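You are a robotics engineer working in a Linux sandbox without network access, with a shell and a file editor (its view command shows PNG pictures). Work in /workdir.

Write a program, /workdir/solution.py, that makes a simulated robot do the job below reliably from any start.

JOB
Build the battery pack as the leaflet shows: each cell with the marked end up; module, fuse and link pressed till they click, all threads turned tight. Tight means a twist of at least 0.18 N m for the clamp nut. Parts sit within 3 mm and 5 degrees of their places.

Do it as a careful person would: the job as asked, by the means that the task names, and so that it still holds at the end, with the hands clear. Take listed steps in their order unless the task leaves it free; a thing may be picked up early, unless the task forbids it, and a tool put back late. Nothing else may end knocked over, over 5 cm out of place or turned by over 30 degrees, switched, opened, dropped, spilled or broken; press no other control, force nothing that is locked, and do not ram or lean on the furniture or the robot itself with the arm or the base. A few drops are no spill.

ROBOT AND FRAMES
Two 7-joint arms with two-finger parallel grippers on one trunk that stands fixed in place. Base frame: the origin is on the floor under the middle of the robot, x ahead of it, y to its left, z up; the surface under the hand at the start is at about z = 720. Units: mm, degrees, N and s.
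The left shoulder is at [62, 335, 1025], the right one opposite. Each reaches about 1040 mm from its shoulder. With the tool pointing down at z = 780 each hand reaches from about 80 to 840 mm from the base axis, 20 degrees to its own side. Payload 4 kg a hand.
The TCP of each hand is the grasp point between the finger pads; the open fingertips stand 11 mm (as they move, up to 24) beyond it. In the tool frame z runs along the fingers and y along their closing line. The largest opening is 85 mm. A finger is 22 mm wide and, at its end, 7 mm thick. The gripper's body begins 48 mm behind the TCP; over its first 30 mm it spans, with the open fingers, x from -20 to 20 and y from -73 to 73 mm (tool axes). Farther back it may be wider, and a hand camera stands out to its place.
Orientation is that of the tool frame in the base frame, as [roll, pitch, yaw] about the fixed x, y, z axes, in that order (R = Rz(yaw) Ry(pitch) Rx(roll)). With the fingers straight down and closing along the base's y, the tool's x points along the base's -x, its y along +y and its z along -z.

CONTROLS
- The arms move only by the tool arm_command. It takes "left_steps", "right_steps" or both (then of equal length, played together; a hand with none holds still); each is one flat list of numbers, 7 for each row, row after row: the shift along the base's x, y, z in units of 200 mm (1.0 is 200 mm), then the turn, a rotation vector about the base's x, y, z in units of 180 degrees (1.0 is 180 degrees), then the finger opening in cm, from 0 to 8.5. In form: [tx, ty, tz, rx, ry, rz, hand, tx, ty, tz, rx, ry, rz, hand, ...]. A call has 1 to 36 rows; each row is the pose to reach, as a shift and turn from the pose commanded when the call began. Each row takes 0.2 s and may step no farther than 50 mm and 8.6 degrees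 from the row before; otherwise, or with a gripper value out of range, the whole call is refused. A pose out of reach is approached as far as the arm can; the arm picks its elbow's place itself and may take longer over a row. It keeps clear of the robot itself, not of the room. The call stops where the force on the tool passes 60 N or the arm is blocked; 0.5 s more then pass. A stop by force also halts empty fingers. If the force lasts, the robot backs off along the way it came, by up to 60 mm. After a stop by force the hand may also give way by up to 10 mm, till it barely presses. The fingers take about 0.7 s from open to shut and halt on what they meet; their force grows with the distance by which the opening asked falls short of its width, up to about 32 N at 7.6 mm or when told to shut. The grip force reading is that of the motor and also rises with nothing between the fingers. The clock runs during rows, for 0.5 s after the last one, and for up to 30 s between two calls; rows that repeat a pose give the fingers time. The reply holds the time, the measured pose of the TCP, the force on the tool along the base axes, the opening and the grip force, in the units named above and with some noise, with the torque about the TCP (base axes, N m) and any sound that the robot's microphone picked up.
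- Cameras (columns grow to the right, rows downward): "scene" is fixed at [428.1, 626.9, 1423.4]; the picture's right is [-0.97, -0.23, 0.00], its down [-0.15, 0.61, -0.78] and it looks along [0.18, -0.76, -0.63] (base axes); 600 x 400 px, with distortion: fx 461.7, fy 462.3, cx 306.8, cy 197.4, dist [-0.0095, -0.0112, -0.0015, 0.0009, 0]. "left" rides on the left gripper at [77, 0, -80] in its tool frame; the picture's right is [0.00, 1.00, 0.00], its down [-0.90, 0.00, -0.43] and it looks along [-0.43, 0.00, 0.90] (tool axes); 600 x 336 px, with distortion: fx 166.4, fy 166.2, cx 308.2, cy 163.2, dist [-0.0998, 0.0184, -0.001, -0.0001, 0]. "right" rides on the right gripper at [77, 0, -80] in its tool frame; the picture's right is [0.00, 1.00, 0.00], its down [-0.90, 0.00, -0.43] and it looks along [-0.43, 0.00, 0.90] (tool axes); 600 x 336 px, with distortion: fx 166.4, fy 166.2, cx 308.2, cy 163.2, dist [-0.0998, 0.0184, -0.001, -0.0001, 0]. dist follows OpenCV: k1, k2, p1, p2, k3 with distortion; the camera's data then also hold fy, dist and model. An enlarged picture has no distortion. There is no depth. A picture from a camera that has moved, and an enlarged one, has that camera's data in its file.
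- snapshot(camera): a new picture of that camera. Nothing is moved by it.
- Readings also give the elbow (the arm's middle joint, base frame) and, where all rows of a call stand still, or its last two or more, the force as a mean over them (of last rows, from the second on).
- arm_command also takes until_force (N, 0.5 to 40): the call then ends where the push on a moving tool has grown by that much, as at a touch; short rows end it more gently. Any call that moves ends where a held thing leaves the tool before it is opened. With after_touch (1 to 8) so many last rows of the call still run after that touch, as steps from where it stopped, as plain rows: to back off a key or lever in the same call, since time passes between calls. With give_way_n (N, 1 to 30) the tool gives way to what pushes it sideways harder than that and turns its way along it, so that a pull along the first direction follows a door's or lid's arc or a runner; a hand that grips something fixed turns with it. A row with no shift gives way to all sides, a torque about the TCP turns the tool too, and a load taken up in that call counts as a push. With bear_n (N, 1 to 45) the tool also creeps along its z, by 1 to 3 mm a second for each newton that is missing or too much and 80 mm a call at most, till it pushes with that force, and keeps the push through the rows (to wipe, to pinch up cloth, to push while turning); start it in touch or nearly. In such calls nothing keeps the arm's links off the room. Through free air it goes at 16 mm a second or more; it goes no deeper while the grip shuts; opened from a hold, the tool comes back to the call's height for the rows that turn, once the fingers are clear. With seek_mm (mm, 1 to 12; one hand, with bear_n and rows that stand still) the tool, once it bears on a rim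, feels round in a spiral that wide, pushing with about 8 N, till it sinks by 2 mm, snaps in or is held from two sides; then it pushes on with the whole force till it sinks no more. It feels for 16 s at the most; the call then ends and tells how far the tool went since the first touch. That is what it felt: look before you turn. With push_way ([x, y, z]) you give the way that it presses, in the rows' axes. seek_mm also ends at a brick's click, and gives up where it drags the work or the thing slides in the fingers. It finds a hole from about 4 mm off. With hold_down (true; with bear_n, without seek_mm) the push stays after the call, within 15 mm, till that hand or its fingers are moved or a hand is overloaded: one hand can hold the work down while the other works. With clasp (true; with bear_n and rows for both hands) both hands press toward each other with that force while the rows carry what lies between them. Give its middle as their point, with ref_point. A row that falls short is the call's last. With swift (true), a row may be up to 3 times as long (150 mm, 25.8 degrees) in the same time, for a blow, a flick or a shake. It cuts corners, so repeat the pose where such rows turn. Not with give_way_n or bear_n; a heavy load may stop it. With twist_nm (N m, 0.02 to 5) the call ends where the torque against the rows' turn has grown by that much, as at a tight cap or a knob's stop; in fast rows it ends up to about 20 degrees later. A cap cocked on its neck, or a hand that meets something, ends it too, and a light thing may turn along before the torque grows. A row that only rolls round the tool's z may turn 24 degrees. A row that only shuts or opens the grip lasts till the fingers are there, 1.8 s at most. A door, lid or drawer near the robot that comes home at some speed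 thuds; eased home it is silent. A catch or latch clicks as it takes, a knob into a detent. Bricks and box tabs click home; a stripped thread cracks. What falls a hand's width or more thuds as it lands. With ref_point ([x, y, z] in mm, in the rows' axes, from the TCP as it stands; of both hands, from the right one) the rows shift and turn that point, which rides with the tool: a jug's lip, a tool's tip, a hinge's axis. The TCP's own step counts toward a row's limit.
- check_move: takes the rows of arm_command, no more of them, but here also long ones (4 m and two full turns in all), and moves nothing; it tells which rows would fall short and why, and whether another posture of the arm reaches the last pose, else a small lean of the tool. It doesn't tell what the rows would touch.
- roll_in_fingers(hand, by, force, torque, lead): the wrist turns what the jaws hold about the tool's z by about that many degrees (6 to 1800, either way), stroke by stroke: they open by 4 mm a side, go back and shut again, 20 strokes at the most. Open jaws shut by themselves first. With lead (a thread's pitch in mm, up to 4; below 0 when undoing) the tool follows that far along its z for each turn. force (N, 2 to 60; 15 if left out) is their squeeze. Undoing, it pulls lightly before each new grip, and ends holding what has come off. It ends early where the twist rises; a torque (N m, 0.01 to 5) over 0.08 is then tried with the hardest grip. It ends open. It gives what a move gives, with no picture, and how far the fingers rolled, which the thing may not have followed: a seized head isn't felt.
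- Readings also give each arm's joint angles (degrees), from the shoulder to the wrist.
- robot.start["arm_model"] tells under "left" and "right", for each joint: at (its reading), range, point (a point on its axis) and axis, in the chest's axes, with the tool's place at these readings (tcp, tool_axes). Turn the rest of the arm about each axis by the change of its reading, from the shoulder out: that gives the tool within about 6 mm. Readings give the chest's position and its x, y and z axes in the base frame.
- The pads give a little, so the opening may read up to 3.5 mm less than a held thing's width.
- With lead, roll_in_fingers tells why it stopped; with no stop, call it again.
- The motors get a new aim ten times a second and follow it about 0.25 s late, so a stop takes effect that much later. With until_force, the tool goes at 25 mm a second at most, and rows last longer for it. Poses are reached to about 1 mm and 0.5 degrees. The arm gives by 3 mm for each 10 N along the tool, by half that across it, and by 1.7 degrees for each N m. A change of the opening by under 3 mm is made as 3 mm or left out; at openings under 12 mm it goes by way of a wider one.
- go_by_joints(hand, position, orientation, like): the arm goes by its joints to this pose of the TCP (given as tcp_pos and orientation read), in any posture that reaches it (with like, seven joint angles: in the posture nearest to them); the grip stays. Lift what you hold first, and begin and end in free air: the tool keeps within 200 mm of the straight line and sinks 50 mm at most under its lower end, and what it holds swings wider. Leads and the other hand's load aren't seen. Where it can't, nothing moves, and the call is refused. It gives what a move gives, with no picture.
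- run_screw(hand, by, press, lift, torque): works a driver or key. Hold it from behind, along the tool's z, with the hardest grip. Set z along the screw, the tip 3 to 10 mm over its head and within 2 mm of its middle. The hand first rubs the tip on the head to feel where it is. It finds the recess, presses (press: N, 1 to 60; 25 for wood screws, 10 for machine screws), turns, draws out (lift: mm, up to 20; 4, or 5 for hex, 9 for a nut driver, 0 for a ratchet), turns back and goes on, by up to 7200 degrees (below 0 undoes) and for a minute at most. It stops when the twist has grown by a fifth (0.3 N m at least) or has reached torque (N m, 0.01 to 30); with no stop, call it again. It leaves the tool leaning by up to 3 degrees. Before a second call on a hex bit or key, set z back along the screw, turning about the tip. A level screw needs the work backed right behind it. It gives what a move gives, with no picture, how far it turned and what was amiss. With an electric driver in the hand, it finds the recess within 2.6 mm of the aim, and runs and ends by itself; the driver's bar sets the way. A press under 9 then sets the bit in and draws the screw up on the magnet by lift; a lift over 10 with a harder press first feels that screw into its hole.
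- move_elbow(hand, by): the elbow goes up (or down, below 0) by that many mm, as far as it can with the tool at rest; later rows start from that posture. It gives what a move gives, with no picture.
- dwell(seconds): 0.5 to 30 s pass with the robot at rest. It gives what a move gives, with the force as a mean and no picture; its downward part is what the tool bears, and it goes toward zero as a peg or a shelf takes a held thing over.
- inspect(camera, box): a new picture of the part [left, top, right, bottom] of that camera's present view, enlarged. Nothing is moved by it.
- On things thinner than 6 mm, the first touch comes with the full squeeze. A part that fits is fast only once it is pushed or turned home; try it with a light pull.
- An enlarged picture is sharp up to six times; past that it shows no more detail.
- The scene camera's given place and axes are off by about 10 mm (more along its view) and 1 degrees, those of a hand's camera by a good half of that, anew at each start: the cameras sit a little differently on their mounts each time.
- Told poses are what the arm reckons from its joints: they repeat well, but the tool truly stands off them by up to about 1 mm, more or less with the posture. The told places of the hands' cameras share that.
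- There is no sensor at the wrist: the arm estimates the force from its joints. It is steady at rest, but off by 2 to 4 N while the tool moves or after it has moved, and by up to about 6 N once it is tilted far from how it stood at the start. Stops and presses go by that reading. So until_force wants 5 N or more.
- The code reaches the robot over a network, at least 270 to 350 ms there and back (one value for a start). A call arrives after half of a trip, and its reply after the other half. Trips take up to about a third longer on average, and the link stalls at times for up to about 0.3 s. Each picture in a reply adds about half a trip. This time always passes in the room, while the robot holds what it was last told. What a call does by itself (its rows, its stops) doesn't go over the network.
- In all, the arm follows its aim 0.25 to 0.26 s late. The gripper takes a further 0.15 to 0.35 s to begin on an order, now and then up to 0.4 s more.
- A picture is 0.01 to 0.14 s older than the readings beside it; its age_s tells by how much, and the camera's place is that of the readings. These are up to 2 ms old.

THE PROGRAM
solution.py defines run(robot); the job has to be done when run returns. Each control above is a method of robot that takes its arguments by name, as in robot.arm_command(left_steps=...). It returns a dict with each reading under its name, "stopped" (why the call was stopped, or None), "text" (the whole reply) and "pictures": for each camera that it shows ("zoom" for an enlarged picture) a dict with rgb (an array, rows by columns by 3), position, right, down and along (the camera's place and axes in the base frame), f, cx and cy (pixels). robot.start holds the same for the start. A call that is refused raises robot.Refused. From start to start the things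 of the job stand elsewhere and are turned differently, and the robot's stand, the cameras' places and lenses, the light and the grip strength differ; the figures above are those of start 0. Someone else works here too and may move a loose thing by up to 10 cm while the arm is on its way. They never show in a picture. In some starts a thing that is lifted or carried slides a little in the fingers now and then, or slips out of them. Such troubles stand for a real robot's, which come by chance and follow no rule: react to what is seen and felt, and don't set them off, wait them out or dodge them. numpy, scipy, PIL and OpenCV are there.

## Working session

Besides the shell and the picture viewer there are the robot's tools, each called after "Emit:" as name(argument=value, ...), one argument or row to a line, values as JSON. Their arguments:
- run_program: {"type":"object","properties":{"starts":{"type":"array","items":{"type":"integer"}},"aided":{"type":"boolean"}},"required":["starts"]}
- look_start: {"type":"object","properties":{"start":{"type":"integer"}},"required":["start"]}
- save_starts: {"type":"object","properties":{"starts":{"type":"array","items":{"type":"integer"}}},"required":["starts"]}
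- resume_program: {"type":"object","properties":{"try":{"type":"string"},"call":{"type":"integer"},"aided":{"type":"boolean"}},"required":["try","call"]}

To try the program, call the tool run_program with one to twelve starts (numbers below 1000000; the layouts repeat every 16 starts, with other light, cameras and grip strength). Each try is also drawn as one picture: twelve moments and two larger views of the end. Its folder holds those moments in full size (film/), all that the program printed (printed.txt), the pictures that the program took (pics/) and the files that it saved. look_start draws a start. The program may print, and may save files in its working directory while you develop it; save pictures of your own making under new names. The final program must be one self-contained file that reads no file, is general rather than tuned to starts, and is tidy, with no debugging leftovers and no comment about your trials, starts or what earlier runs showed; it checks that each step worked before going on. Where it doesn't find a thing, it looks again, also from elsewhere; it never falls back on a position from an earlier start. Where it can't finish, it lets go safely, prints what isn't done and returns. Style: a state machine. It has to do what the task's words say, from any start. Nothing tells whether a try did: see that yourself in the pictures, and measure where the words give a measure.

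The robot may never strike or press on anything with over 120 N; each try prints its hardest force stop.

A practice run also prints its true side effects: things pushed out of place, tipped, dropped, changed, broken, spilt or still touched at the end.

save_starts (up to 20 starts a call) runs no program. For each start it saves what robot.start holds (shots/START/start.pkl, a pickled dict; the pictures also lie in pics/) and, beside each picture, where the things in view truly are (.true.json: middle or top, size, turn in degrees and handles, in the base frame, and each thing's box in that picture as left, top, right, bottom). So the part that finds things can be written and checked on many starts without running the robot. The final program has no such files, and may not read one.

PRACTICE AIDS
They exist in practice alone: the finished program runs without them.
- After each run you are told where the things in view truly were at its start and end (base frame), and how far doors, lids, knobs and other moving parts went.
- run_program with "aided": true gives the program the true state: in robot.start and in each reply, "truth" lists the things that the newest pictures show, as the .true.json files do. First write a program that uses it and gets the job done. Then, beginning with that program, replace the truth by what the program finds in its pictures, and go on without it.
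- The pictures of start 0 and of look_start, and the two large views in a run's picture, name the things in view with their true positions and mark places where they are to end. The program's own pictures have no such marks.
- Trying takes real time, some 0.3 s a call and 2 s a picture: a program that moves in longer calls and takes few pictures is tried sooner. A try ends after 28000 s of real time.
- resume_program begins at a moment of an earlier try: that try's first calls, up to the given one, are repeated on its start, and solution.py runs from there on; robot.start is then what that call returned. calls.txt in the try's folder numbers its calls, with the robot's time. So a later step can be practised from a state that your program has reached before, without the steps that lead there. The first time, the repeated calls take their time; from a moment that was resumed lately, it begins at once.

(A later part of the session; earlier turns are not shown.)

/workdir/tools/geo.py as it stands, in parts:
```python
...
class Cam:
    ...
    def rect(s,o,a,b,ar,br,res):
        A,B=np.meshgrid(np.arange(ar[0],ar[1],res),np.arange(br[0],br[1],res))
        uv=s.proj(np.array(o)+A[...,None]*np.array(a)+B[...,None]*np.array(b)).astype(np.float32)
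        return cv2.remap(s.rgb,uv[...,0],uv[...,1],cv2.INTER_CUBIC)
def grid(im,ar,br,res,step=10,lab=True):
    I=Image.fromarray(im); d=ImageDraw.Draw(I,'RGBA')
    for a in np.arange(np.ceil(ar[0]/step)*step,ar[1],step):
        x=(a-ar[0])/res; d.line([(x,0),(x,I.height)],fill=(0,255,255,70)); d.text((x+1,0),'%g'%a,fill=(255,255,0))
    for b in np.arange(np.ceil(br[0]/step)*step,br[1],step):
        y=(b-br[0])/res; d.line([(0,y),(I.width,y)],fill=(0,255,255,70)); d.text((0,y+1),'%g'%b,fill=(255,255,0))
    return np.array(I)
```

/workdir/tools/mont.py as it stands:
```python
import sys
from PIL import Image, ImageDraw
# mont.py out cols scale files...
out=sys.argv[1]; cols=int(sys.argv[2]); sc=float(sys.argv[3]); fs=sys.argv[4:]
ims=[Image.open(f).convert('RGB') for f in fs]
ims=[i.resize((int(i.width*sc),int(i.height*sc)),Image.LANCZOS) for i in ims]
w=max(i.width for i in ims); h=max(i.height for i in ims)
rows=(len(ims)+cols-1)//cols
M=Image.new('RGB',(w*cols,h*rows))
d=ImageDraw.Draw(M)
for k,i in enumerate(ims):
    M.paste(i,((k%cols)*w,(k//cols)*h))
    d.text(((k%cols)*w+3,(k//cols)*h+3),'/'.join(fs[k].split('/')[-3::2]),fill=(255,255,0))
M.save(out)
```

View /workdir/v/a.png

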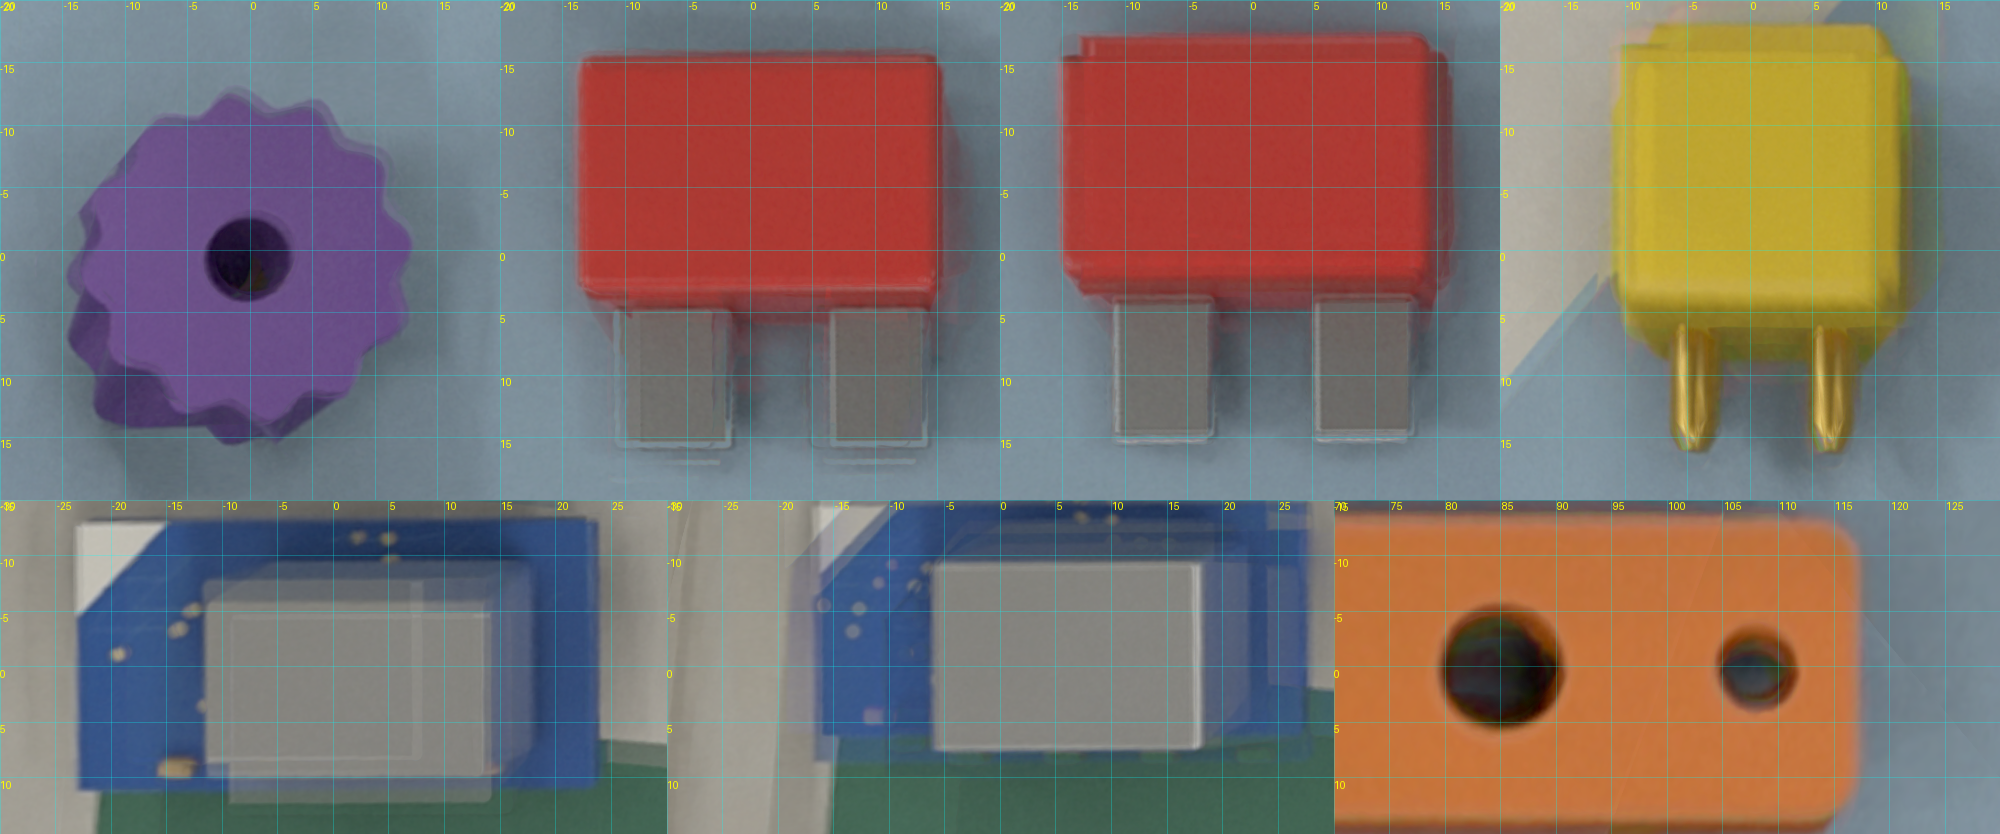

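View /workdir/v/b.png

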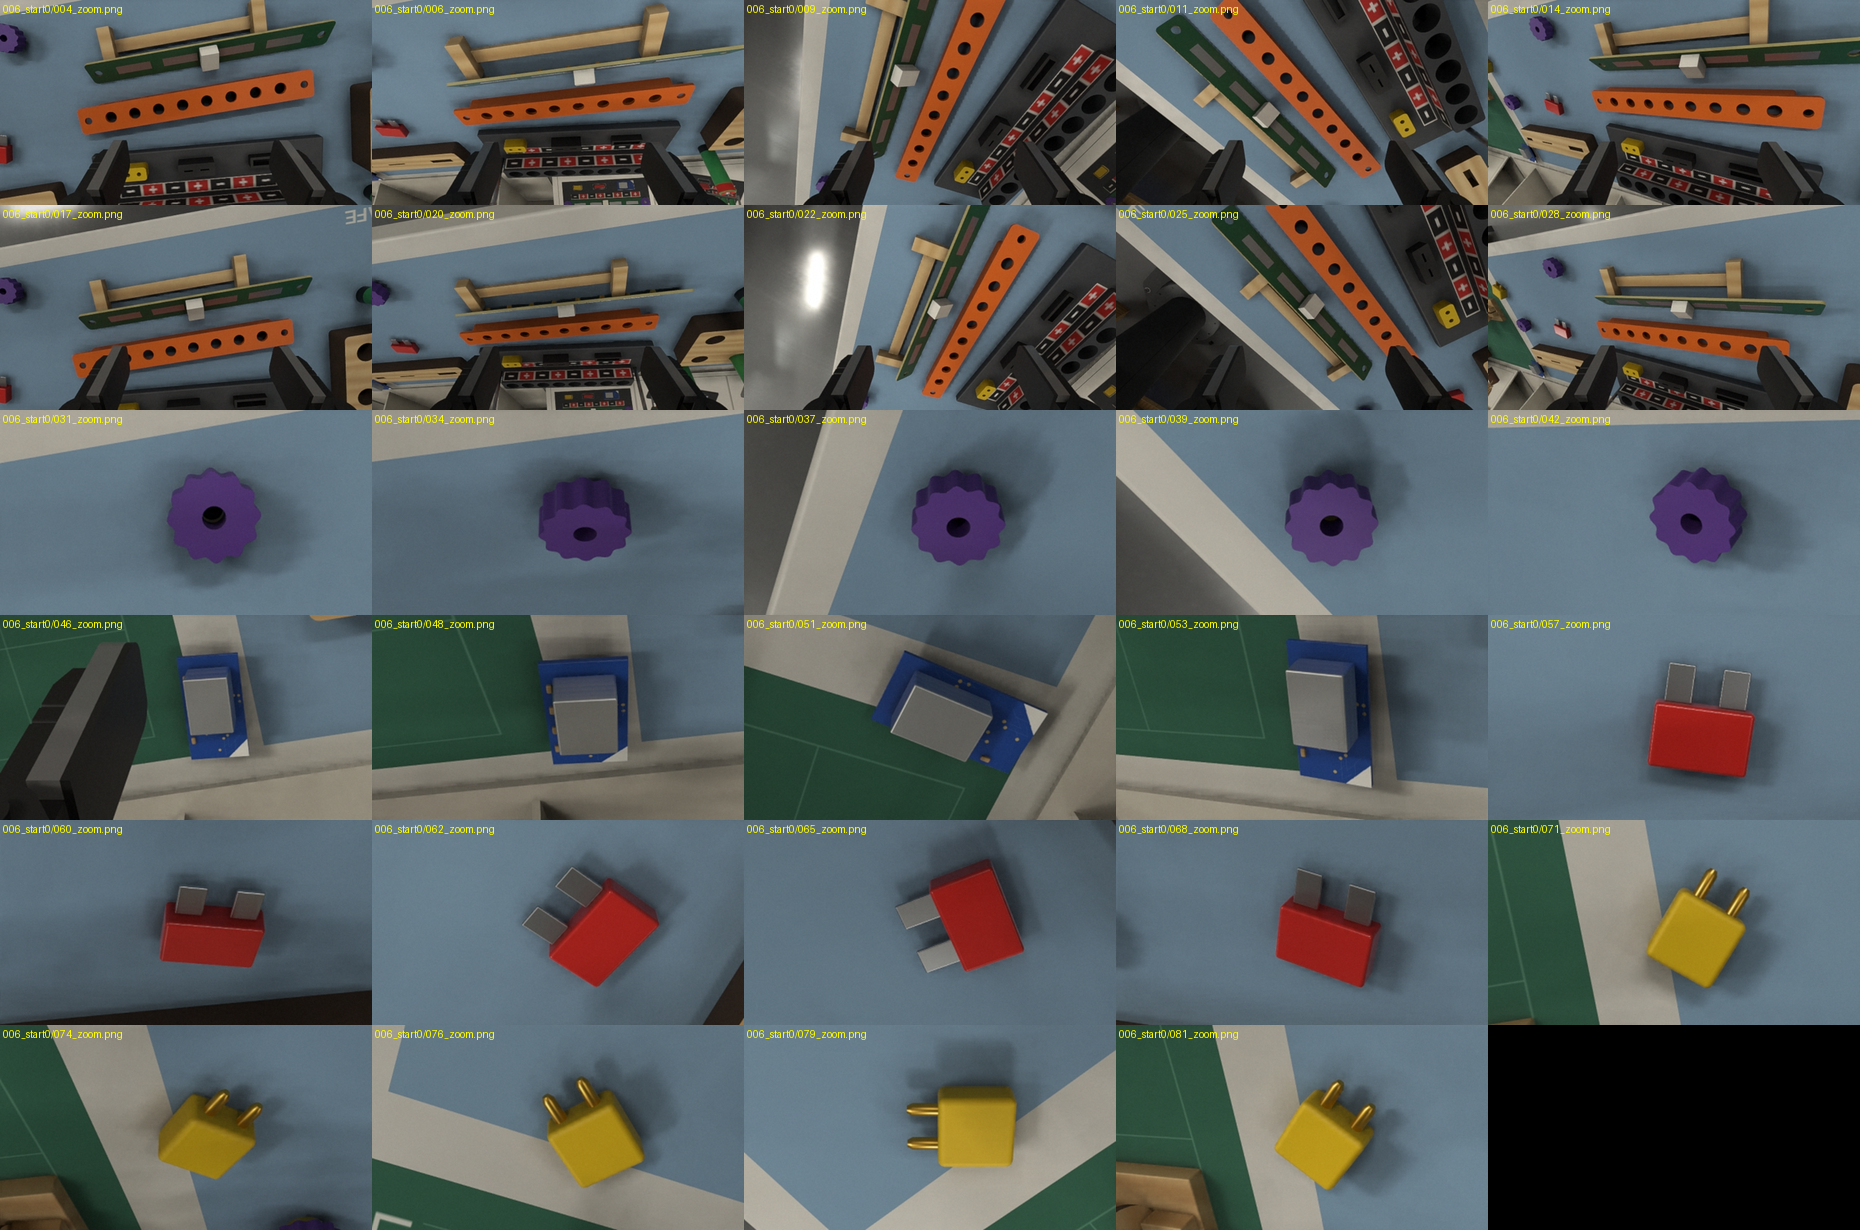

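```bash
cd /workdir
cat > tools/exp2.py <<'E'
import numpy as np, time, pickle, os
from scipy.spatial.transform import Rotation as Rot
np.set_printoptions(precision=1,suppress=True,linewidth=200)
def Rz(a): return Rot.from_euler('z',a,degrees=True).as_matrix()
def Ry(a): return Rot.from_euler('y',a,degrees=True).as_matrix()
def Rx(a): return Rot.from_euler('x',a,degrees=True).as_matrix()
DOWN=np.diag([-1.,1.,-1.]); UP=np.array([0,0,1.])
def ori(y,l=0,r=0): return Rz(y)@Ry(-l)@Rx(r)@DOWN
def ang(R):
    y,p,r=Rot.from_matrix(R@DOWN).as_euler('ZYX',degrees=True); return np.array([y,-p,r])
def tip(w): return 11+13*np.sqrt(max(0,1-(w/85)**2))
class H:
    def __init__(s,x,n):
        s.x=x; s.n=n; s.r=x.r; s.side=1 if n=='left' else -1; s.sync(); s.w=min(85,x.last[n+'_width'])
    def g(s,k): return s.x.last[s.n+'_'+k]
    def pose(s): return np.array(s.g('tcp_pos')),Rot.from_euler('xyz',s.g('orientation'),degrees=True).as_matrix()
    def sync(s): s.p,s.R=s.pose()
    def ang(s,p,R):
        a=ang(R); w=p-310*R[:,2]; az=np.degrees(np.arctan2(w[1]-335*s.side,w[0]-62))
        a[0]=az+s.side*((s.side*(a[0]-az)+30)%360-30); return a
    def rows(s,p,R,step,hold):
        a0,a1=s.ang(s.p,s.R),s.ang(p,R)
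        n=max(1,int(np.ceil(max(np.linalg.norm(p-s.p)/step,np.linalg.norm(a1-a0)/7))))
        return [(s.p+(p-s.p)*i/n,ori(*(a0+(a1-a0)*i/n))) for i in list(range(1,n+1))+[n]*hold]
    def flat(s,rows): return [float(v) for p,R in rows for v in (*(p-s.p)/200,*Rot.from_matrix(R@s.R.T).as_rotvec()/np.pi,s.w/10)]
    def show(s,tag):
        r=s.x.last; p,R=s.pose(); extra=[l for l in r['text'].split('\n') if not l.startswith(('left','right','time_s','chest'))]
        print(tag,s.n[0],p,'err',p-s.p,'rot%.1f'%np.degrees(Rot.from_matrix(R@s.R.T).magnitude()),'F',s.g('force'),'w',s.g('width'),'J',np.round(s.g('joint angles')).astype(int),'t',r['time_s'],'#',s.x.n,r['stopped'] or '',extra or '')
    def go(s,p=None,R=None,w=None,step=40,hold=0,**k):
        p=s.p if p is None else np.array(p,float); R=s.R if R is None else R
        if w is not None: s.w=w
        rows=s.rows(p,R,step,hold)
        while rows:
            c=20 if len(rows)>20 and np.linalg.norm(s.ang(*rows[-1])-s.ang(s.p,s.R))>140 else 36
            part,rows=rows[:c],rows[c:]
            s.x.call('arm_command',**{s.n+'_steps':s.flat(part)},**k); s.p,s.R=part[-1]
            if s.x.last['stopped']: break
        s.show('go')
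        if s.x.last['stopped'] or 'bear_n' in k or np.linalg.norm(s.pose()[0]-s.p)>6: s.sync()
        return s.x.last
    def by(s,d,**k): return s.go(s.p+np.array(d),**k)
    def grip(s,w): return s.go(w=w,hold=3)
    def do(s,f,**k):
        s.x.call(f,hand=s.n,**k); s.show(f); s.sync()
    def zat(s,P,k):
        p,R=s.pose(); o=p+R@np.array([77,0,-80.]); C=R@np.array([[0,1,0],[-.903,0,-.43],[-.43,0,.903]]).T
        d=C.T@(np.array(P)-o); x,y=d[:2]/d[2]; r2=x*x+y*y; g=1-.1*r2+.018*r2*r2
        u=np.clip(308+166*x*g,300/k,600-300/k); v=np.clip(163+166*y*g,168/k,336-168/k)
        return s.x.zoom(s.n,[u-300/k,v-168/k,u+300/k,v+168/k])
    def view(s,P,R,dist,k,off=0):
        d=R@Ry(-off)@np.array([-.43,0,.903])
        s.go(np.array(P)-dist*d-R@np.array([77,0,-80.]),R); return s.zat(P,k)
class X:
    def __init__(s,robot):
        s.r=robot; s.last=robot.start; s.n=0; s.log=[]; s.L=H(s,'left'); s.R=H(s,'right')
    def call(s,f,**k): s.n+=1; s.last=getattr(s.r,f)(**k); return s.last
    def zoom(s,cam,box):
        s.n+=1; r=s.r.inspect(camera=cam,box=[float(b) for b in box]); z=r['pictures']['zoom']; s.truth=r.get('truth')
        s.log.append(dict(cam=cam,box=box,pic=z,truth=s.truth,last={k:v for k,v in s.last.items() if k not in('pictures','truth','text','arm_model')})); return z
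    def scene(s,P,k):
        c=s.r.start['pictures']['scene'] if 'scene' in s.r.start['pictures'] else s.r.snapshot(camera='scene')['pictures']['scene']; d=np.array(P)-c['position']
        u=c['cx']+c['f']*(d@c['right'])/(d@c['along']); v=c['cy']+c['f']*(d@c['down'])/(d@c['along'])
        u=np.clip(u,300/k,600-300/k); v=np.clip(v,200/k,400-200/k)
        return s.zoom('scene',[u-300/k,v-200/k,u+300/k,v+200/k])
    def save(s): pickle.dump(s.log,open('log.pkl','wb'))
    def things(s,name): return [t for t in s.r.start['truth'] if t['name']==name]
    def tell(s,name):
        for t in s.truth:
            if t['name']==name: print('   truth',name,t['centre'],t['yaw'],t['tilt'],t['foot_top_z'])
E
cat > /tmp/e.py <<'E'
def run(robot):
    x=X(robot); L,R=x.L,x.R
    R.go([450,-400,1050],ori(-30))
    C=np.array([688,0,732.])
    cells=[(527,155,0),(510,202,0),(497,250,0),(489,292,0),(717,183,0),(713,323,0),(665,273,6),(665,227,6)]
    slots=[7,5,3,1,6,4,2,0]
    offs=[(0,0),(1.5,0),(0,2),(0,0),(0,0),(0,0),(0,0),(0,0)]
    for i,((cx,cy,cz),k) in enumerate(zip(cells,slots)):
        print('CELL',i)
        top=np.array([cx,cy,785.+cz]); lean=20
        Rp=ori(0 if i<4 else 20,lean)
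        back=-Rp[:,2]*(tip(18)-10)   # pad point 10 mm from the tip holds the cell 6 mm under its top
        g=top-6*UP+back
        L.go([g[0],g[1],880],Rp,w=40); L.go(g); L.grip(0); L.by([0,0,90])
        Rq=ori(-10,lean); back=-Rq[:,2]*(tip(18)-10)
        hole=C+[22+offs[i][0],(k-3.5)*24+offs[i][1],24]
        q=hole+59*UP+back
        L.go([q[0],q[1],880],Rq); L.go(q+3*UP); L.zat(hole+20*UP,3)
        L.by([0,0,-11],until_force=6,step=2)
        if x.last['stopped']:
            L.go(hold=1,bear_n=8,seek_mm=4,push_way=[0,0,-1])
        if i==0: L.by([0,0,-20],until_force=6,step=2)
        L.grip(30); L.by([0,0,70]); L.zat(hole+20*UP,3)
    x.tell('pack cell'); x.tell('pack cradle')
    x.save()
E
cat tools/exp2.py /tmp/e.py > solution.py
```

```text
(no output)
```

Emit:
run_program(
  starts=[14],
  aided=true,
)

```text
start 14: the program ran to its end; ended at 158 s after 91 calls; force stops 2, the hardest at 93 N; side effects: bp cell0 on the floor; bp cell2 on the floor; bp cell4 on the floor; bp cell6 is still touched; bp base is still touched; picture: runs/007_start14/film.png
truly, at the start (base frame, mm): pack cradle middle [690.0, 0.0, 765.0], turned -90.0 degrees; pack cell middle [489.0, 292.0, 752.0], turned 118.0 degrees; pack cell middle [713.0, 323.0, 752.0], turned -15.0 degrees; pack cell middle [497.0, 250.0, 752.0], turned -68.0 degrees; pack cell middle [665.0, 273.0, 758.0], turned -90.0 degrees; pack cell middle [510.0, 202.0, 752.0], turned -23.0 degrees; pack cell middle [665.0, 227.0, 758.0], turned -90.0 degrees; pack cell middle [527.0, 155.0, 752.0], turned -132.0 degrees; pack cell middle [717.0, 183.0, 752.0], turned 36.0 degrees; cell clamp middle [597.0, 19.0, 726.0], turned -94.0 degrees; contact strip middle [504.0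, -16.0, 738.0], turned -89.0 degrees; clamp nut middle [738.0, -162.0, 727.0], turned 2.0 degrees; clamp nut middle [700.0, -406.0, 727.0], turned 102.0 degrees; guard module middle [601.0, -265.0, 729.0], turned -34.0 degrees; pack fuse middle [723.0, -259.0, 724.0], turned -101.0 degrees; arming link middle [518.0, -172.0, 726.0], turned -44.0 degrees
truly, at the end (base frame, mm): pack cradle middle [680.0, -158.0, 881.0], turned -96.0 degrees; pack cell middle [249.0, 179.0, 9.0], turned 114.0 degrees; pack cell middle [695.0, 264.0, 729.0], turned -155.0 degrees; pack cell middle [427.0, 309.0, 9.0], turned 143.0 degrees; pack cell middle [569.0, 216.0, 758.0], turned -67.0 degrees; pack cell middle [403.0, 55.0, 9.0], turned -111.0 degrees; pack cell middle [578.0, 170.0, 758.0], turned -84.0 degrees; pack cell middle [705.0, -77.0, 868.0], turned -143.0 degrees; pack cell middle [772.0, 160.0, 729.0], turned -175.0 degrees; cell clamp middle [591.0, -15.0, 726.0], turned -82.0 degrees; contact strip middle [504.0, -16.0, 738.0], turned -89.0 degrees; clamp nut middle [738.0, -162.0, 727.0], turned 2.0 degrees; clamp nut middle [700.0, -406.0, 727.0], turned 102.0 degrees; guard module middle [601.0, -265.0, 729.0], turned -34.0 degrees; pack fuse middle [723.0, -259.0, 724.0], turned -101.0 degrees; arming link middle [518.0, -172.0, 726.0], turned -44.0 degrees
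48  56  61  60 128] t 136.5 # 77  ['stops so far: 2, the hardest at 93 N']
go l [705.9 -35.3 818.5] err [ 0.5 -0.1 -1.4] rot0.3 F [-1.1, 1.2, -2.5] w 29.7 J [ 16  67 -48  56  62  60 128] t 138.7 # 78  ['stops so far: 2, the hardest at 93 N']
go l [704.7 -35.6 888.6] err [-0.7 -0.4 -1.3] rot0.2 F [-0.8, 1.1, -2.7] w 29.7 J [ 16  63 -51  51  59  68 132] t 140.0 # 79  ['stops so far: 2, the hardest at 93 N']
CELL 7
go l [660.7 225.9 879. ] err [ 0.1  0.5 -1. ] rot0.3 F [-1.3, 0.8, -2.9] w 40.3 J [ -9  47 -45  86  58  55 105] t 142.8 # 81  ['stops so far: 2, the hardest at 93 N']
go l [661.4 225.1 795.9] err [ 0.8 -0.3 -2. ] rot0.3 F [-1.3, 2.0, -3.2] w 40.3 J [ -7  54 -40  89  66  48  96] t 144.2 # 82  ['stops so far: 2, the hardest at 93 N']
go l [661.3 225.5 796.1] err [ 0.7  0.1 -1.8] rot0.3 F [-1.9, 2.2, -0.1] w 18.5 J [ -7  54 -40  89  66  48  97] t 146.6 # 83  ['stops so far: 2, the hardest at 93 N']
go l [660.7 225.9 887.7] err [ 0.1  0.5 -0.2] rot0.4 F [-0.7, 3.4, -3.4] w 18.5 J [ -9  47 -46  84  57  57 106] t 148.0 # 84  ['stops so far: 2, the hardest at 93 N']
go l [706.4 -81.9 879.4] err [ 1.   1.3 -0.6] rot0.5 F [-1.8, 2.4, -3.3] w 18.5 J [ 22  66 -49  43  59  69 133] t 150.6 # 85  ['stops so far: 2, the hardest at 93 N']
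go l [706.4 -82.8 830.3] err [ 1.   0.4 -0.6] rot0.2 F [-2.2, 1.4, -1.4] w 18.5 J [ 22  69 -47  45  60  64 131] t 151.8 # 86  ['stops so far: 2, the hardest at 93 N']
go l [705.6 -83.5 818.7] err [ 0.2 -0.3 -1.2] rot0.2 F [-0.9, 2.2, -0.7] w 18.5 J [ 22  70 -48  46  61  64 130] t 154.4 # 88  ['stops so far: 2, the hardest at 93 N']
go l [706.  -83.3 818.3] err [ 0.6 -0.1 -1.6] rot0.2 F [-1.2, 2.6, -1.1] w 29.7 J [ 22  70 -48  46  62  64 130] t 156.4 # 89  ['stops so far: 2, the hardest at 93 N']
go l [705.8 -83.7 888.3] err [ 0.4 -0.5 -1.6] rot0.2 F [-0.4, 2.5, -4.5] w 29.7 J [ 23  66 -49  40  58  71 134] t 157.7 # 90  ['stops so far: 2, the hardest at 93 N']
   truth pack cell [249.0, 179.0, 9.0] 114.0 90 [-1.0, 19.0]
   truth pack cell [695.0, 264.0, 729.0] -155.0 90 [716.0, 742.0]
   truth pack cell [427.0, 309.0, 9.0] 143.0 90 [-2.0, 21.0]
   truth pack cell [569.0, 216.0, 758.0] -67.0 180 [726.0, 791.0]
   truth pack cell [403.0, 55.0, 9.0] -111.0 90 [-4.0, 22.0]
   truth pack cell [578.0, 170.0, 758.0] -84.0 180 [726.0, 791.0]
   truth pack cell [705.0, -77.0, 868.0] -143.0 39 [835.0, 902.0]
   truth pack cell [772.0, 160.0, 729.0] -175.0 90 [718.0, 740.0]
   truth pack cradle [680.0, -158.0, 881.0] -96.0 38 [816.0, 946.0]
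```

```bash
cd /workdir; d=$(ls -d runs/* | tail -1); cat $d/printed.txt | cut -c1-420 | head -58; z=($d/pics/*zoom.png); python3 tools/mont.py v/a.png 4 .7 ${z[@]}
```

```text
go r [ 449.7 -400.3 1049.8] err [-0.3 -0.3 -0.2] rot0.4 F [0.5, -0.5, -0.2] w 85.1 J [-45  18 -47  91  13  77 147] t 1.9 # 1  
CELL 0
go l [522.  155.1 880.5] err [-0.3  0.1  0.5] rot0.2 F [-0.2, 0.8, 1.3] w 40.0 J [ -9  37 -52 110  62  45 101] t 4.0 # 2  
go l [522.6 155.2 792.9] err [0.3 0.2 1. ] rot0.3 F [-1.7, 0.3, 1.7] w 40.0 J [ -1  45 -40 114  80  36  84] t 6.2 # 3  
go l [523.  155.3 792.6] err [0.7 0.3 0.7] rot0.2 F [-1.2, 0.3, 2.1] w 18.5 J [ -1  45 -40 114  80  36  84] t 8.4 # 4  
go l [522.5 154.9 881.6] err [ 0.2 -0.1 -0.3] rot0.3 F [-1.2, 1.3, 0.0] w 18.5 J [ -9  37 -52 110  62  45 102] t 10.6 # 5  
go l [706.   84.5 879.3] err [ 0.6 -0.3 -0.7] rot0.2 F [0.6, 0.7, -0.4] w 18.5 J [  0  57 -52  69  59  58 134] t 12.6 # 6  
go l [705.6  84.5 830.5] err [ 0.2 -0.3 -0.4] rot0.2 F [-1.5, 1.4, 0.6] w 18.5 J [  0  60 -50  72  62  54 130] t 13.8 # 7  
go l [705.4  83.8 826.7] err [ 0.  -1.   6.8] rot0.2 F [-1.1, 1.7, 1.5] w 18.5 J [  0  61 -50  72  63  53 130] t 16.4 # 9 stopped in row 6 (left hand): the force on the tool changed by as much as was asked; the commanded pose now lies on the row's line, as far along as the tool got ["stopped in row 6 (left hand): the force on the tool changed by as much as was asked; the commanded pose now lies on the row's line, as 
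go l [705.5  83.1 808.5] err [  0.1  -0.7 -18.2] rot2.0 F [-0.2, -0.2, 2.4] w 18.5 J [  2  62 -47  72  64  53 128] t 23.5 # 10 stopped in row 2 (left hand): it sank and bears again, or is held from two sides; the commanded pose is now the measured one ['the left tool went since the first touch: [-0.1, -1.0, -18.3]', 'stopped in row 2 (left hand): it sank and bears again, or is held from two sides; the commanded pose 
go l [705.5  83.1 808.4] err [ 0.   0.  19.9] rot0.0 F [-0.5, 0.2, 2.6] w 18.5 J [  2  62 -47  72  64  53 128] t 25.1 # 11 stopped in row 4 (left hand): the force on the tool changed by as much as was asked; the commanded pose now lies on the row's line, as far along as the tool got ["stopped in row 4 (left hand): the force on the tool changed by as much as was asked; the commanded pose now lies on the row's line, as
go l [705.7  83.2 807.4] err [ 0.2  0.1 -1. ] rot0.2 F [-1.0, 0.9, -0.6] w 29.7 J [  3  62 -47  72  64  53 128] t 27.4 # 12  
go l [705.3  83.3 877.6] err [-0.2  0.2 -0.8] rot0.2 F [-0.8, 2.1, -2.2] w 29.7 J [  2  57 -50  68  59  60 133] t 28.6 # 13  
CELL 1
go l [504.6 202.5 879.3] err [-0.7  0.5 -0.7] rot0.5 F [-2.6, 2.0, -0.4] w 39.5 J [-15  32 -50 117  62  38 104] t 31.0 # 15  
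go l [519.1 199.6 861.6] err [13.8 -2.4 69.7] rot4.3 F [-1.9, 2.5, 0.9] w 39.5 J [ -8  34 -44 117  71  38  95] t 32.5 # 16 stopped in row 3 (left hand): the force on the tool passed its limit at 63 N (the readings are from after the stop); the commanded pose is now the measured one ['stops so far: 1, the hardest at 63 N', 'stopped in row 3 (left hand): the force on the tool passed its limit at 63 N (the readings are 
go l [519.  200.2 864.8] err [-0.1  0.6  3.2] rot0.3 F [-2.3, 1.9, 5.2] w 17.9 J [ -9  34 -45 117  70  38  96] t 34.5 # 17  ['stops so far: 1, the hardest at 63 N']
go l [517.8 200.5 952.3] err [-1.3  0.9  0.7] rot0.6 F [0.7, 1.0, -2.8] w 17.9 J [-18  26 -56 110  52  47 115] t 35.9 # 18  ['stops so far: 1, the hardest at 63 N']
go l [706.   36.5 882.3] err [-0.9 -0.3  2.3] rot0.7 F [-1.1, 1.5, -1.2] w 17.9 J [  6  59 -50  63  57  61 133] t 38.9 # 19  ['stops so far: 1, the hardest at 63 N']
go l [705.6  37.  832.3] err [-1.3  0.2  1.4] rot0.6 F [-2.1, 1.6, -1.4] w 17.9 J [  6  62 -48  66  60  55 129] t 40.1 # 20  ['stops so far: 1, the hardest at 63 N']
go l [706.4  37.1 821.3] err [-0.5  0.3  1.4] rot0.6 F [-1.8, 1.2, -2.4] w 17.9 J [  7  62 -47  66  60  54 129] t 42.6 # 22  ['stops so far: 1, the hardest at 63 N']
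go l [706.6  37.3 821.3] err [-0.3  0.5  1.4] rot0.4 F [-1.9, 1.6, -2.6] w 29.7 J [  7  62 -47  66  61  54 129] t 44.7 # 23  ['stops so far: 1, the hardest at 63 N']
go l [704.9  37.4 890. ] err [-2.   0.6  0.1] rot0.5 F [-1.4, 2.0, -2.5] w 29.7 J [  7  58 -50  62  56  62 134] t 45.9 # 24  ['stops so far: 1, the hardest at 63 N']
CELL 2
go l [490.9 249.8 880.9] err [-1.4 -0.2  0.9] rot0.5 F [-0.1, 1.0, -1.9] w 39.5 J [-25  30 -52 122  61  34 110] t 48.8 # 26  ['stops so far: 1, the hardest at 63 N']
go l [504.6 250.5 856.9] err [12.3  0.5 65. ] rot4.9 F [-1.7, 0.6, 0.3] w 39.5 J [-14  31 -42 123  75  32  94] t 50.2 # 27 stopped in row 3 (left hand): the force on the tool passed its limit at 93 N (the readings are from after the stop); the commanded pose is now the measured one ['stops so far: 2, the hardest at 93 N', 'stopped in row 3 (left hand): the force on the tool passed its limit at 93 N (the readings are 
go l [505.  250.4 857.5] err [ 0.4 -0.1  0.6] rot1.4 F [-2.4, 1.4, 4.0] w 18.5 J [-16  31 -42 123  74  31  96] t 52.6 # 28  ['stops so far: 2, the hardest at 93 N']
go l [503.9 250.2 945.6] err [-0.7 -0.3 -1.3] rot1.3 F [-2.2, 2.2, -3.1] w 18.5 J [-28  23 -57 116  50  41 120] t 54.1 # 29  ['stops so far: 2, the hardest at 93 N']
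go l [704.5  -9.4 879.1] err [-0.9 -0.2 -0.9] rot1.4 F [-2.0, 0.0, -3.3] w 18.5 J [ 12  61 -49  57  56  63 133] t 57.4 # 30  ['stops so far: 2, the hardest at 93 N']
go l [705.7  -9.7 829.9] err [ 0.3 -0.5 -1. ] rot1.4 F [-1.2, 1.2, -2.3] w 18.5 J [ 12  64 -47  60  58  58 130] t 59.4 # 31  ['stops so far: 2, the hardest at 93 N']
go l [705.6  -9.7 817.8] err [ 0.2 -0.5 -2.1] rot1.4 F [-0.6, 1.9, -1.9] w 18.5 J [ 12  65 -46  60  59  56 129] t 61.9 # 33  ['stops so far: 2, the hardest at 93 N']
go l [705.8  -9.7 818.1] err [ 0.4 -0.5 -1.8] rot1.5 F [-0.8, 2.1, -1.9] w 29.7 J [ 12  65 -46  60  59  56 129] t 64.0 # 34  ['stops so far: 2, the hardest at 93 N']
go l [704.8  -9.9 887.1] err [-0.6 -0.7 -2.8] rot1.4 F [0.2, 2.4, -3.7] w 29.7 J [ 12  60 -48  56  55  64 134] t 65.3 # 35  ['stops so far: 2, the hardest at 93 N']
CELL 3
go l [484.1 291.5 878.7] err [-0.2 -0.5 -1.3] rot1.5 F [-0.9, 2.0, -1.6] w 40.3 J [-34  29 -54 124  58  30 119] t 68.6 # 37  ['stops so far: 2, the hardest at 93 N']
go l [487.5 293.5 795.9] err [3.2 1.5 4. ] rot1.1 F [0.7, 5.1, 10.7] w 42.0 J [-18  36 -32 128  94  19  84] t 70.2 # 38  ['stops so far: 2, the hardest at 93 N']
go l [488.7 289.3 801.8] err [ 4.4 -2.7  9.9] rot2.8 F [-0.8, 3.1, 23.9] w 19.9 J [-19  35 -32 128  94  17  84] t 72.4 # 39  ['stops so far: 2, the hardest at 93 N']
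go l [484.3 290.7 880.9] err [ -4.4   1.4 -10.9] rot1.7 F [-1.2, 2.3, -3.0] w 17.9 J [-36  30 -57 123  61  32 116] t 74.7 # 40  ['heard: thud', 'stops so far: 2, the hardest at 93 N']
go l [705.3 -58.4 877.9] err [-0.1  0.8 -2.1] rot0.5 F [-2.2, 2.3, -3.6] w 17.9 J [ 19  65 -50  47  58  68 133] t 77.7 # 41  ['stops so far: 2, the hardest at 93 N']
go l [705.5 -58.9 830.8] err [ 0.1  0.3 -0.1] rot0.5 F [-2.6, 1.0, -2.4] w 17.9 J [ 19  67 -48  50  60  63 130] t 79.0 # 42  ['stops so far: 2, the hardest at 93 N']
go l [705.6 -58.6 819.7] err [ 0.2  0.6 -0.2] rot0.6 F [-2.0, 1.2, -2.8] w 17.9 J [ 19  68 -47  51  60  62 129] t 82.3 # 44  ['stops so far: 2, the hardest at 93 N']
go l [705.7 -58.6 818.8] err [ 0.3  0.6 -1.1] rot0.2 F [-1.8, 1.1, -2.8] w 29.7 J [ 19  68 -47  51  60  62 129] t 84.5 # 45  ['stops so far: 2, the hardest at 93 N']
go l [705.3 -58.6 888.7] err [-0.1  0.6 -1.2] rot0.4 F [-1.1, 2.2, -2.3] w 29.7 J [ 19  64 -50  46  58  69 133] t 85.8 # 46  ['stops so far: 2, the hardest at 93 N']
CELL 4
go l [712.5 181.8 879. ] err [-0.1  0.4 -1. ] rot0.3 F [-1.8, 0.3, -2.1] w 40.3 J [ -2  54 -45  70  58  62 109] t 88.6 # 48  ['stops so far: 2, the hardest at 93 N']
go l [718.1 176.6 810.5] err [ 5.5 -4.8 18.6] rot0.7 F [2.8, -1.3, 18.5] w 40.9 J [  0  59 -40  72  62  55 104] t 90.0 # 49  ['stops so far: 2, the hardest at 93 N']
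go l [718.3 178.6 810.1] err [ 0.2  2.  -0.4] rot0.5 F [2.1, 0.4, 19.2] w 17.9 J [ -1  59 -41  73  62  55 104] t 92.2 # 50  ['stops so far: 2, the hardest at 93 N']
go l [712.3 182.8 880.9] err [ -5.8   6.2 -19.6] rot1.0 F [-1.5, 1.9, -3.7] w 17.9 J [ -2  54 -45  70  57  63 109] t 93.7 # 51  ['stops so far: 2, the hardest at 93 N']
go l [705.3  60.2 881.7] err [-0.1 -0.6  1.7] rot0.7 F [-2.9, 1.8, -2.1] w 17.9 J [  3  58 -52  67  59  59 132] t 95.5 # 52  ['stops so far: 2, the hardest at 93 N']
go l [705.  60. 832.] err [-0.4 -0.8  1.1] rot0.6 F [-2.5, 2.7, -0.4] w 17.9 J [  3  61 -50  70  63  54 128] t 96.7 # 53  ['stops so far: 2, the hardest at 93 N']
go l [705.9  60.3 821.3] err [ 0.5 -0.5  1.4] rot0.6 F [-1.7, 2.5, -0.9] w 17.9 J [  3  62 -50  70  63  54 128] t 99.3 # 55  ['stops so far: 2, the hardest at 93 N']
go l [706.5  60.2 820.4] err [ 1.1 -0.6  0.5] rot0.5 F [-1.9, 2.4, -0.4] w 29.7 J [  3  62 -49  70  64  54 128] t 101.3 # 56  ['stops so far: 2, the hardest at 93 N']
go l [706.2  60.1 890.1] err [ 0.8 -0.7  0.2] rot0.2 F [-0.3, 1.2, -1.9] w 29.7 J [  3  58 -52  66  58  61 134] t 102.5 # 57  ['stops so far: 2, the hardest at 93 N']
CELL 5
go l [709.2 320.8 880.5] err [ 0.6 -0.6  0.5] rot0.5 F [-0.9, 1.6, -3.7] w 40.3 J [-19  51 -46  78  57  55 119] t 105.2 # 59  ['stops so far: 2, the hardest at 93 N']
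go l [714.8 324.9 805.2] err [ 6.2  3.5 13.3] rot0.7 F [6.5, 5.0, 12.2] w 33.6 J [-18  57 -42  80  62  48 114] t 107.5 # 60  ['stops so far: 2, the hardest at 93 N']
go l [708.3 320.6 793.3] err [ -6.5  -4.3 -11.9] rot0.5 F [-0.8, 1.4, 0.3] w 17.9 J [-17  57 -41  82  64  46 111] t 109.6 # 61  ['stops so far: 2, the hardest at 93 N']
go l [708.8 321.4 883.1] err [ 0.5  0.8 -0.2] rot0.4 F [-0.2, 2.4, -3.1] w 17.9 J [-19  51 -46  78  57  55 119] t 111.0 # 62  ['stops so far: 2, the hardest at 93 N']
```

View /workdir/v/a.png

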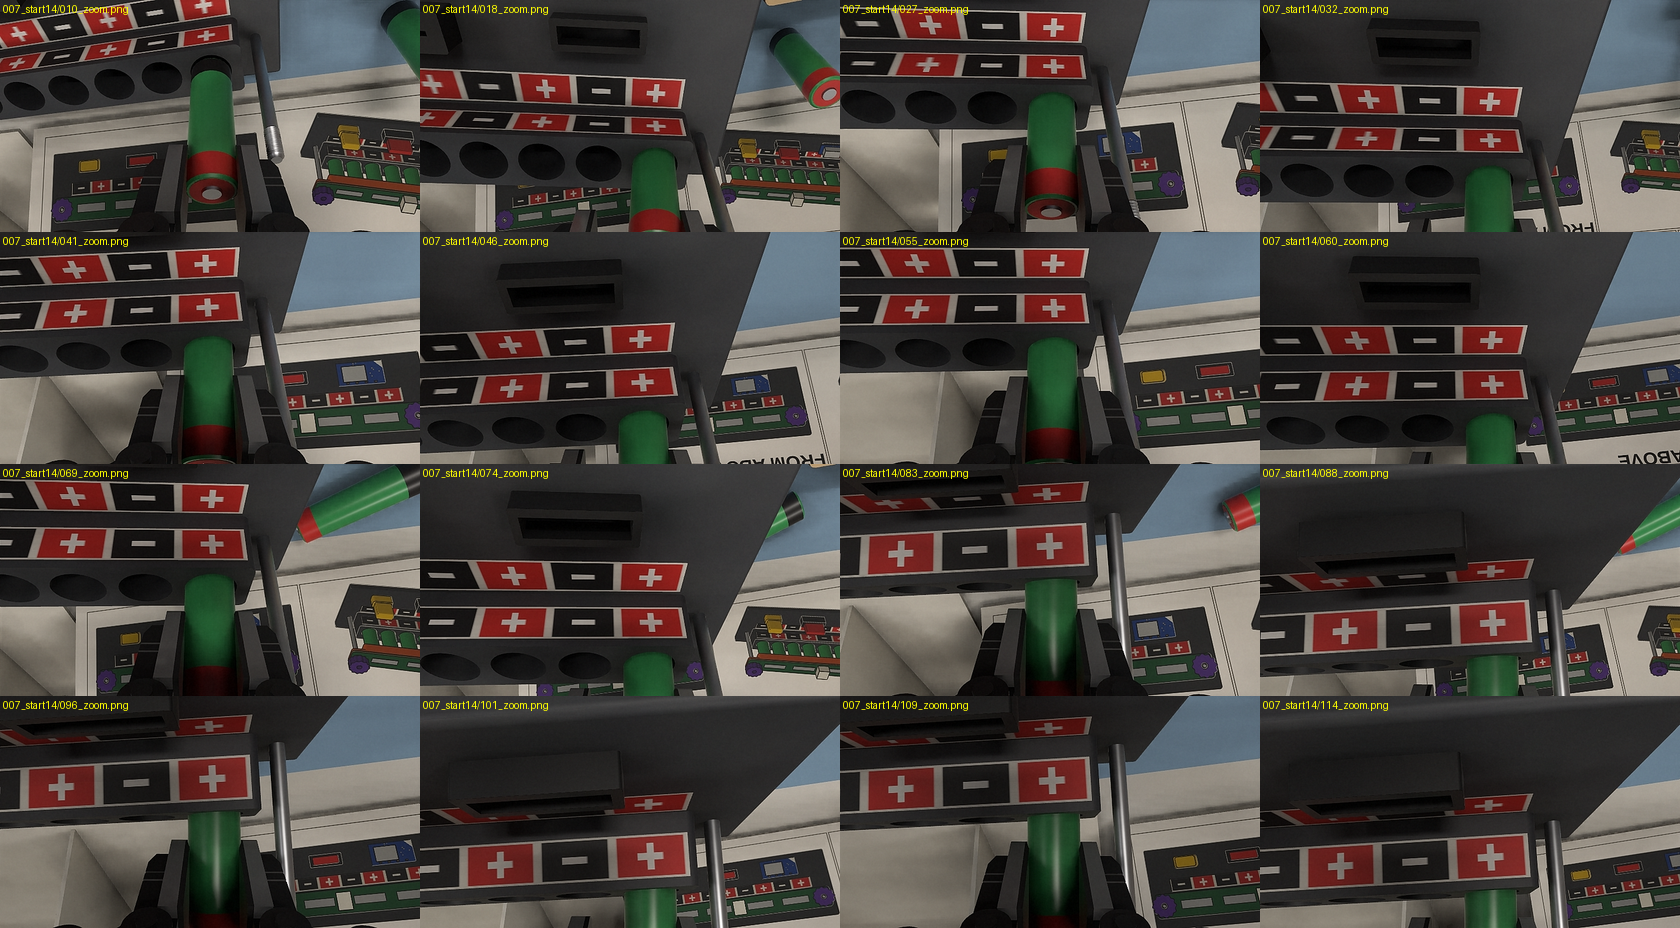

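```bash
cd /workdir
cat > /tmp/e.py <<'E'
def run(robot):
    x=X(robot); L,R=x.L,x.R
    H.show=lambda s,t:None
    P=np.array([500,130,930.])
    L.go(P,ori(0))
    Rv=ori(90,50)
    for w in (85,40,20,0):
        L.grip(w); R.view(P+[-10,0,90],Rv,380,1.7) if w==0 else None
    L.go(P,ori(90))
    for w in (0,20,40,85):
        L.grip(w); R.view(P+[0,0,50],Rv,380,2.6)
    L.go([450,350,1050],ori(20))
    for p,y,l in (([620,-330,950],-20,15),([620,-110,950],0,15),([600,30,950],10,20),([600,-330,830],-20,35),([600,-130,850],0,35),([560,-480,950],-40,10)):
        R.go(p,ori(y,l)); x.zoom('right',[60,30,540,300])
    print(x.last['text'][:0]); x.save()
E
cat tools/exp2.py /tmp/e.py > solution.py
```

```text
(no output)
```

Emit:
run_program(
  starts=[0],
)

```text
start 0: the program ran to its end; ended at 57 s after 34 calls; force stops 0; side effects: none; picture: runs/008_start0/film.png
truly, at the start (base frame, mm): pack cradle middle [727.0, -100.0, 765.0], turned -95.0 degrees; pack cell middle [618.0, 236.0, 752.0], turned 120.0 degrees; pack cell middle [771.0, 178.0, 752.0], turned -130.0 degrees; pack cell middle [546.0, 215.0, 752.0], turned -146.0 degrees; pack cell middle [715.0, 173.0, 758.0], turned -90.0 degrees; pack cell middle [613.0, 99.0, 752.0], turned 98.0 degrees; pack cell middle [715.0, 127.0, 758.0], turned -90.0 degrees; pack cell middle [588.0, 152.0, 752.0], turned -79.0 degrees; pack cell middle [772.0, 80.0, 752.0], turned 18.0 degrees; cell clamp middle [635.0, -100.0, 726.0], turned -90.0 degrees; contact strip middle [593.0, -80.0, 733.0], turned 90.0 degrees; clamp nut middle [545.0, -262.0, 727.0], turned -126.0 degrees; clamp nut middle [649.0, -423.0, 727.0], turned -107.0 degrees; guard module middle [774.0, -475.0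, 729.0], turned 175.0 degrees; pack fuse middle [648.0, -316.0, 724.0], turned 73.0 degrees; arming link middle [578.0, -448.0, 726.0], turned 50.0 degrees
truly, at the end (base frame, mm): pack cradle middle [727.0, -100.0, 765.0], turned -95.0 degrees; pack cell middle [618.0, 236.0, 752.0], turned 120.0 degrees; pack cell middle [771.0, 178.0, 752.0], turned -130.0 degrees; pack cell middle [546.0, 215.0, 752.0], turned -146.0 degrees; pack cell middle [715.0, 173.0, 758.0], turned -90.0 degrees; pack cell middle [613.0, 99.0, 752.0], turned 98.0 degrees; pack cell middle [715.0, 127.0, 758.0], turned -90.0 degrees; pack cell middle [588.0, 152.0, 752.0], turned -79.0 degrees; pack cell middle [772.0, 80.0, 752.0], turned 18.0 degrees; cell clamp middle [635.0, -100.0, 726.0], turned -90.0 degrees; contact strip middle [593.0, -80.0, 733.0], turned 90.0 degrees; clamp nut middle [545.0, -262.0, 727.0], turned -126.0 degrees; clamp nut middle [649.0, -423.0, 727.0], turned -107.0 degrees; guard module middle [774.0, -475.0, 729.0], turned 175.0 degrees; pack fuse middle [648.0, -316.0, 724.0], turned 73.0 degrees; arming link middle [578.0, -448.0, 726.0], turned 50.0 degrees
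```

```bash
cd /workdir; cat > /tmp/a.py <<'E'
import sys,glob; sys.path.insert(0,'tools')
from geo import *
L=pickle.load(open(glob.glob('runs/008*/log.pkl')[0],'rb')); x=np.load('tools/x0_right.npy')
out=[]
for i,l in enumerate(L[:5]):
    c=Cam(l['pic'],x[:7]); p=np.array(l['last']['left_tcp_pos']); R=Rot.from_euler('xyz',l['last']['left_orientation'],degrees=True).as_matrix()
    print(l['last']['left_width'],R.T@(c.o-p))
    ar,br,res=((-90,130),(-270,40),.45) if i==0 else ((-90,90),(-115,35),.3)
    im=c.rect(p,R[:,0] if i==0 else R[:,1],R[:,2],ar,br,res); im=(255*(im/255)**.6).astype(np.uint8)
    out.append(grid(im,ar,br,res,20 if i==0 else 10))
g=np.vstack([np.hstack(out[1:3]),np.hstack(out[3:5])]); a=np.zeros((g.shape[0],out[0].shape[1],3),np.uint8); a[:len(out[0])]=out[0]
Image.fromarray(np.hstack([a,g])).save('v/a.png')
E
python3 /tmp/a.py; z=(runs/008*/pics/*zoom.png); python3 tools/mont.py v/b.png 3 1 ${z[@]:5}
```

```text
0.0 [ -70.96672319 -242.32082599 -195.73237894]
0.0 [ 243.68264714  -72.10327012 -196.02502981]
20.0 [ 244.49030321  -73.05693222 -195.12131139]
40.0 [ 245.17980717  -73.30707705 -194.26750362]
85.2 [ 246.09145818  -74.25808619 -193.66237438]
```

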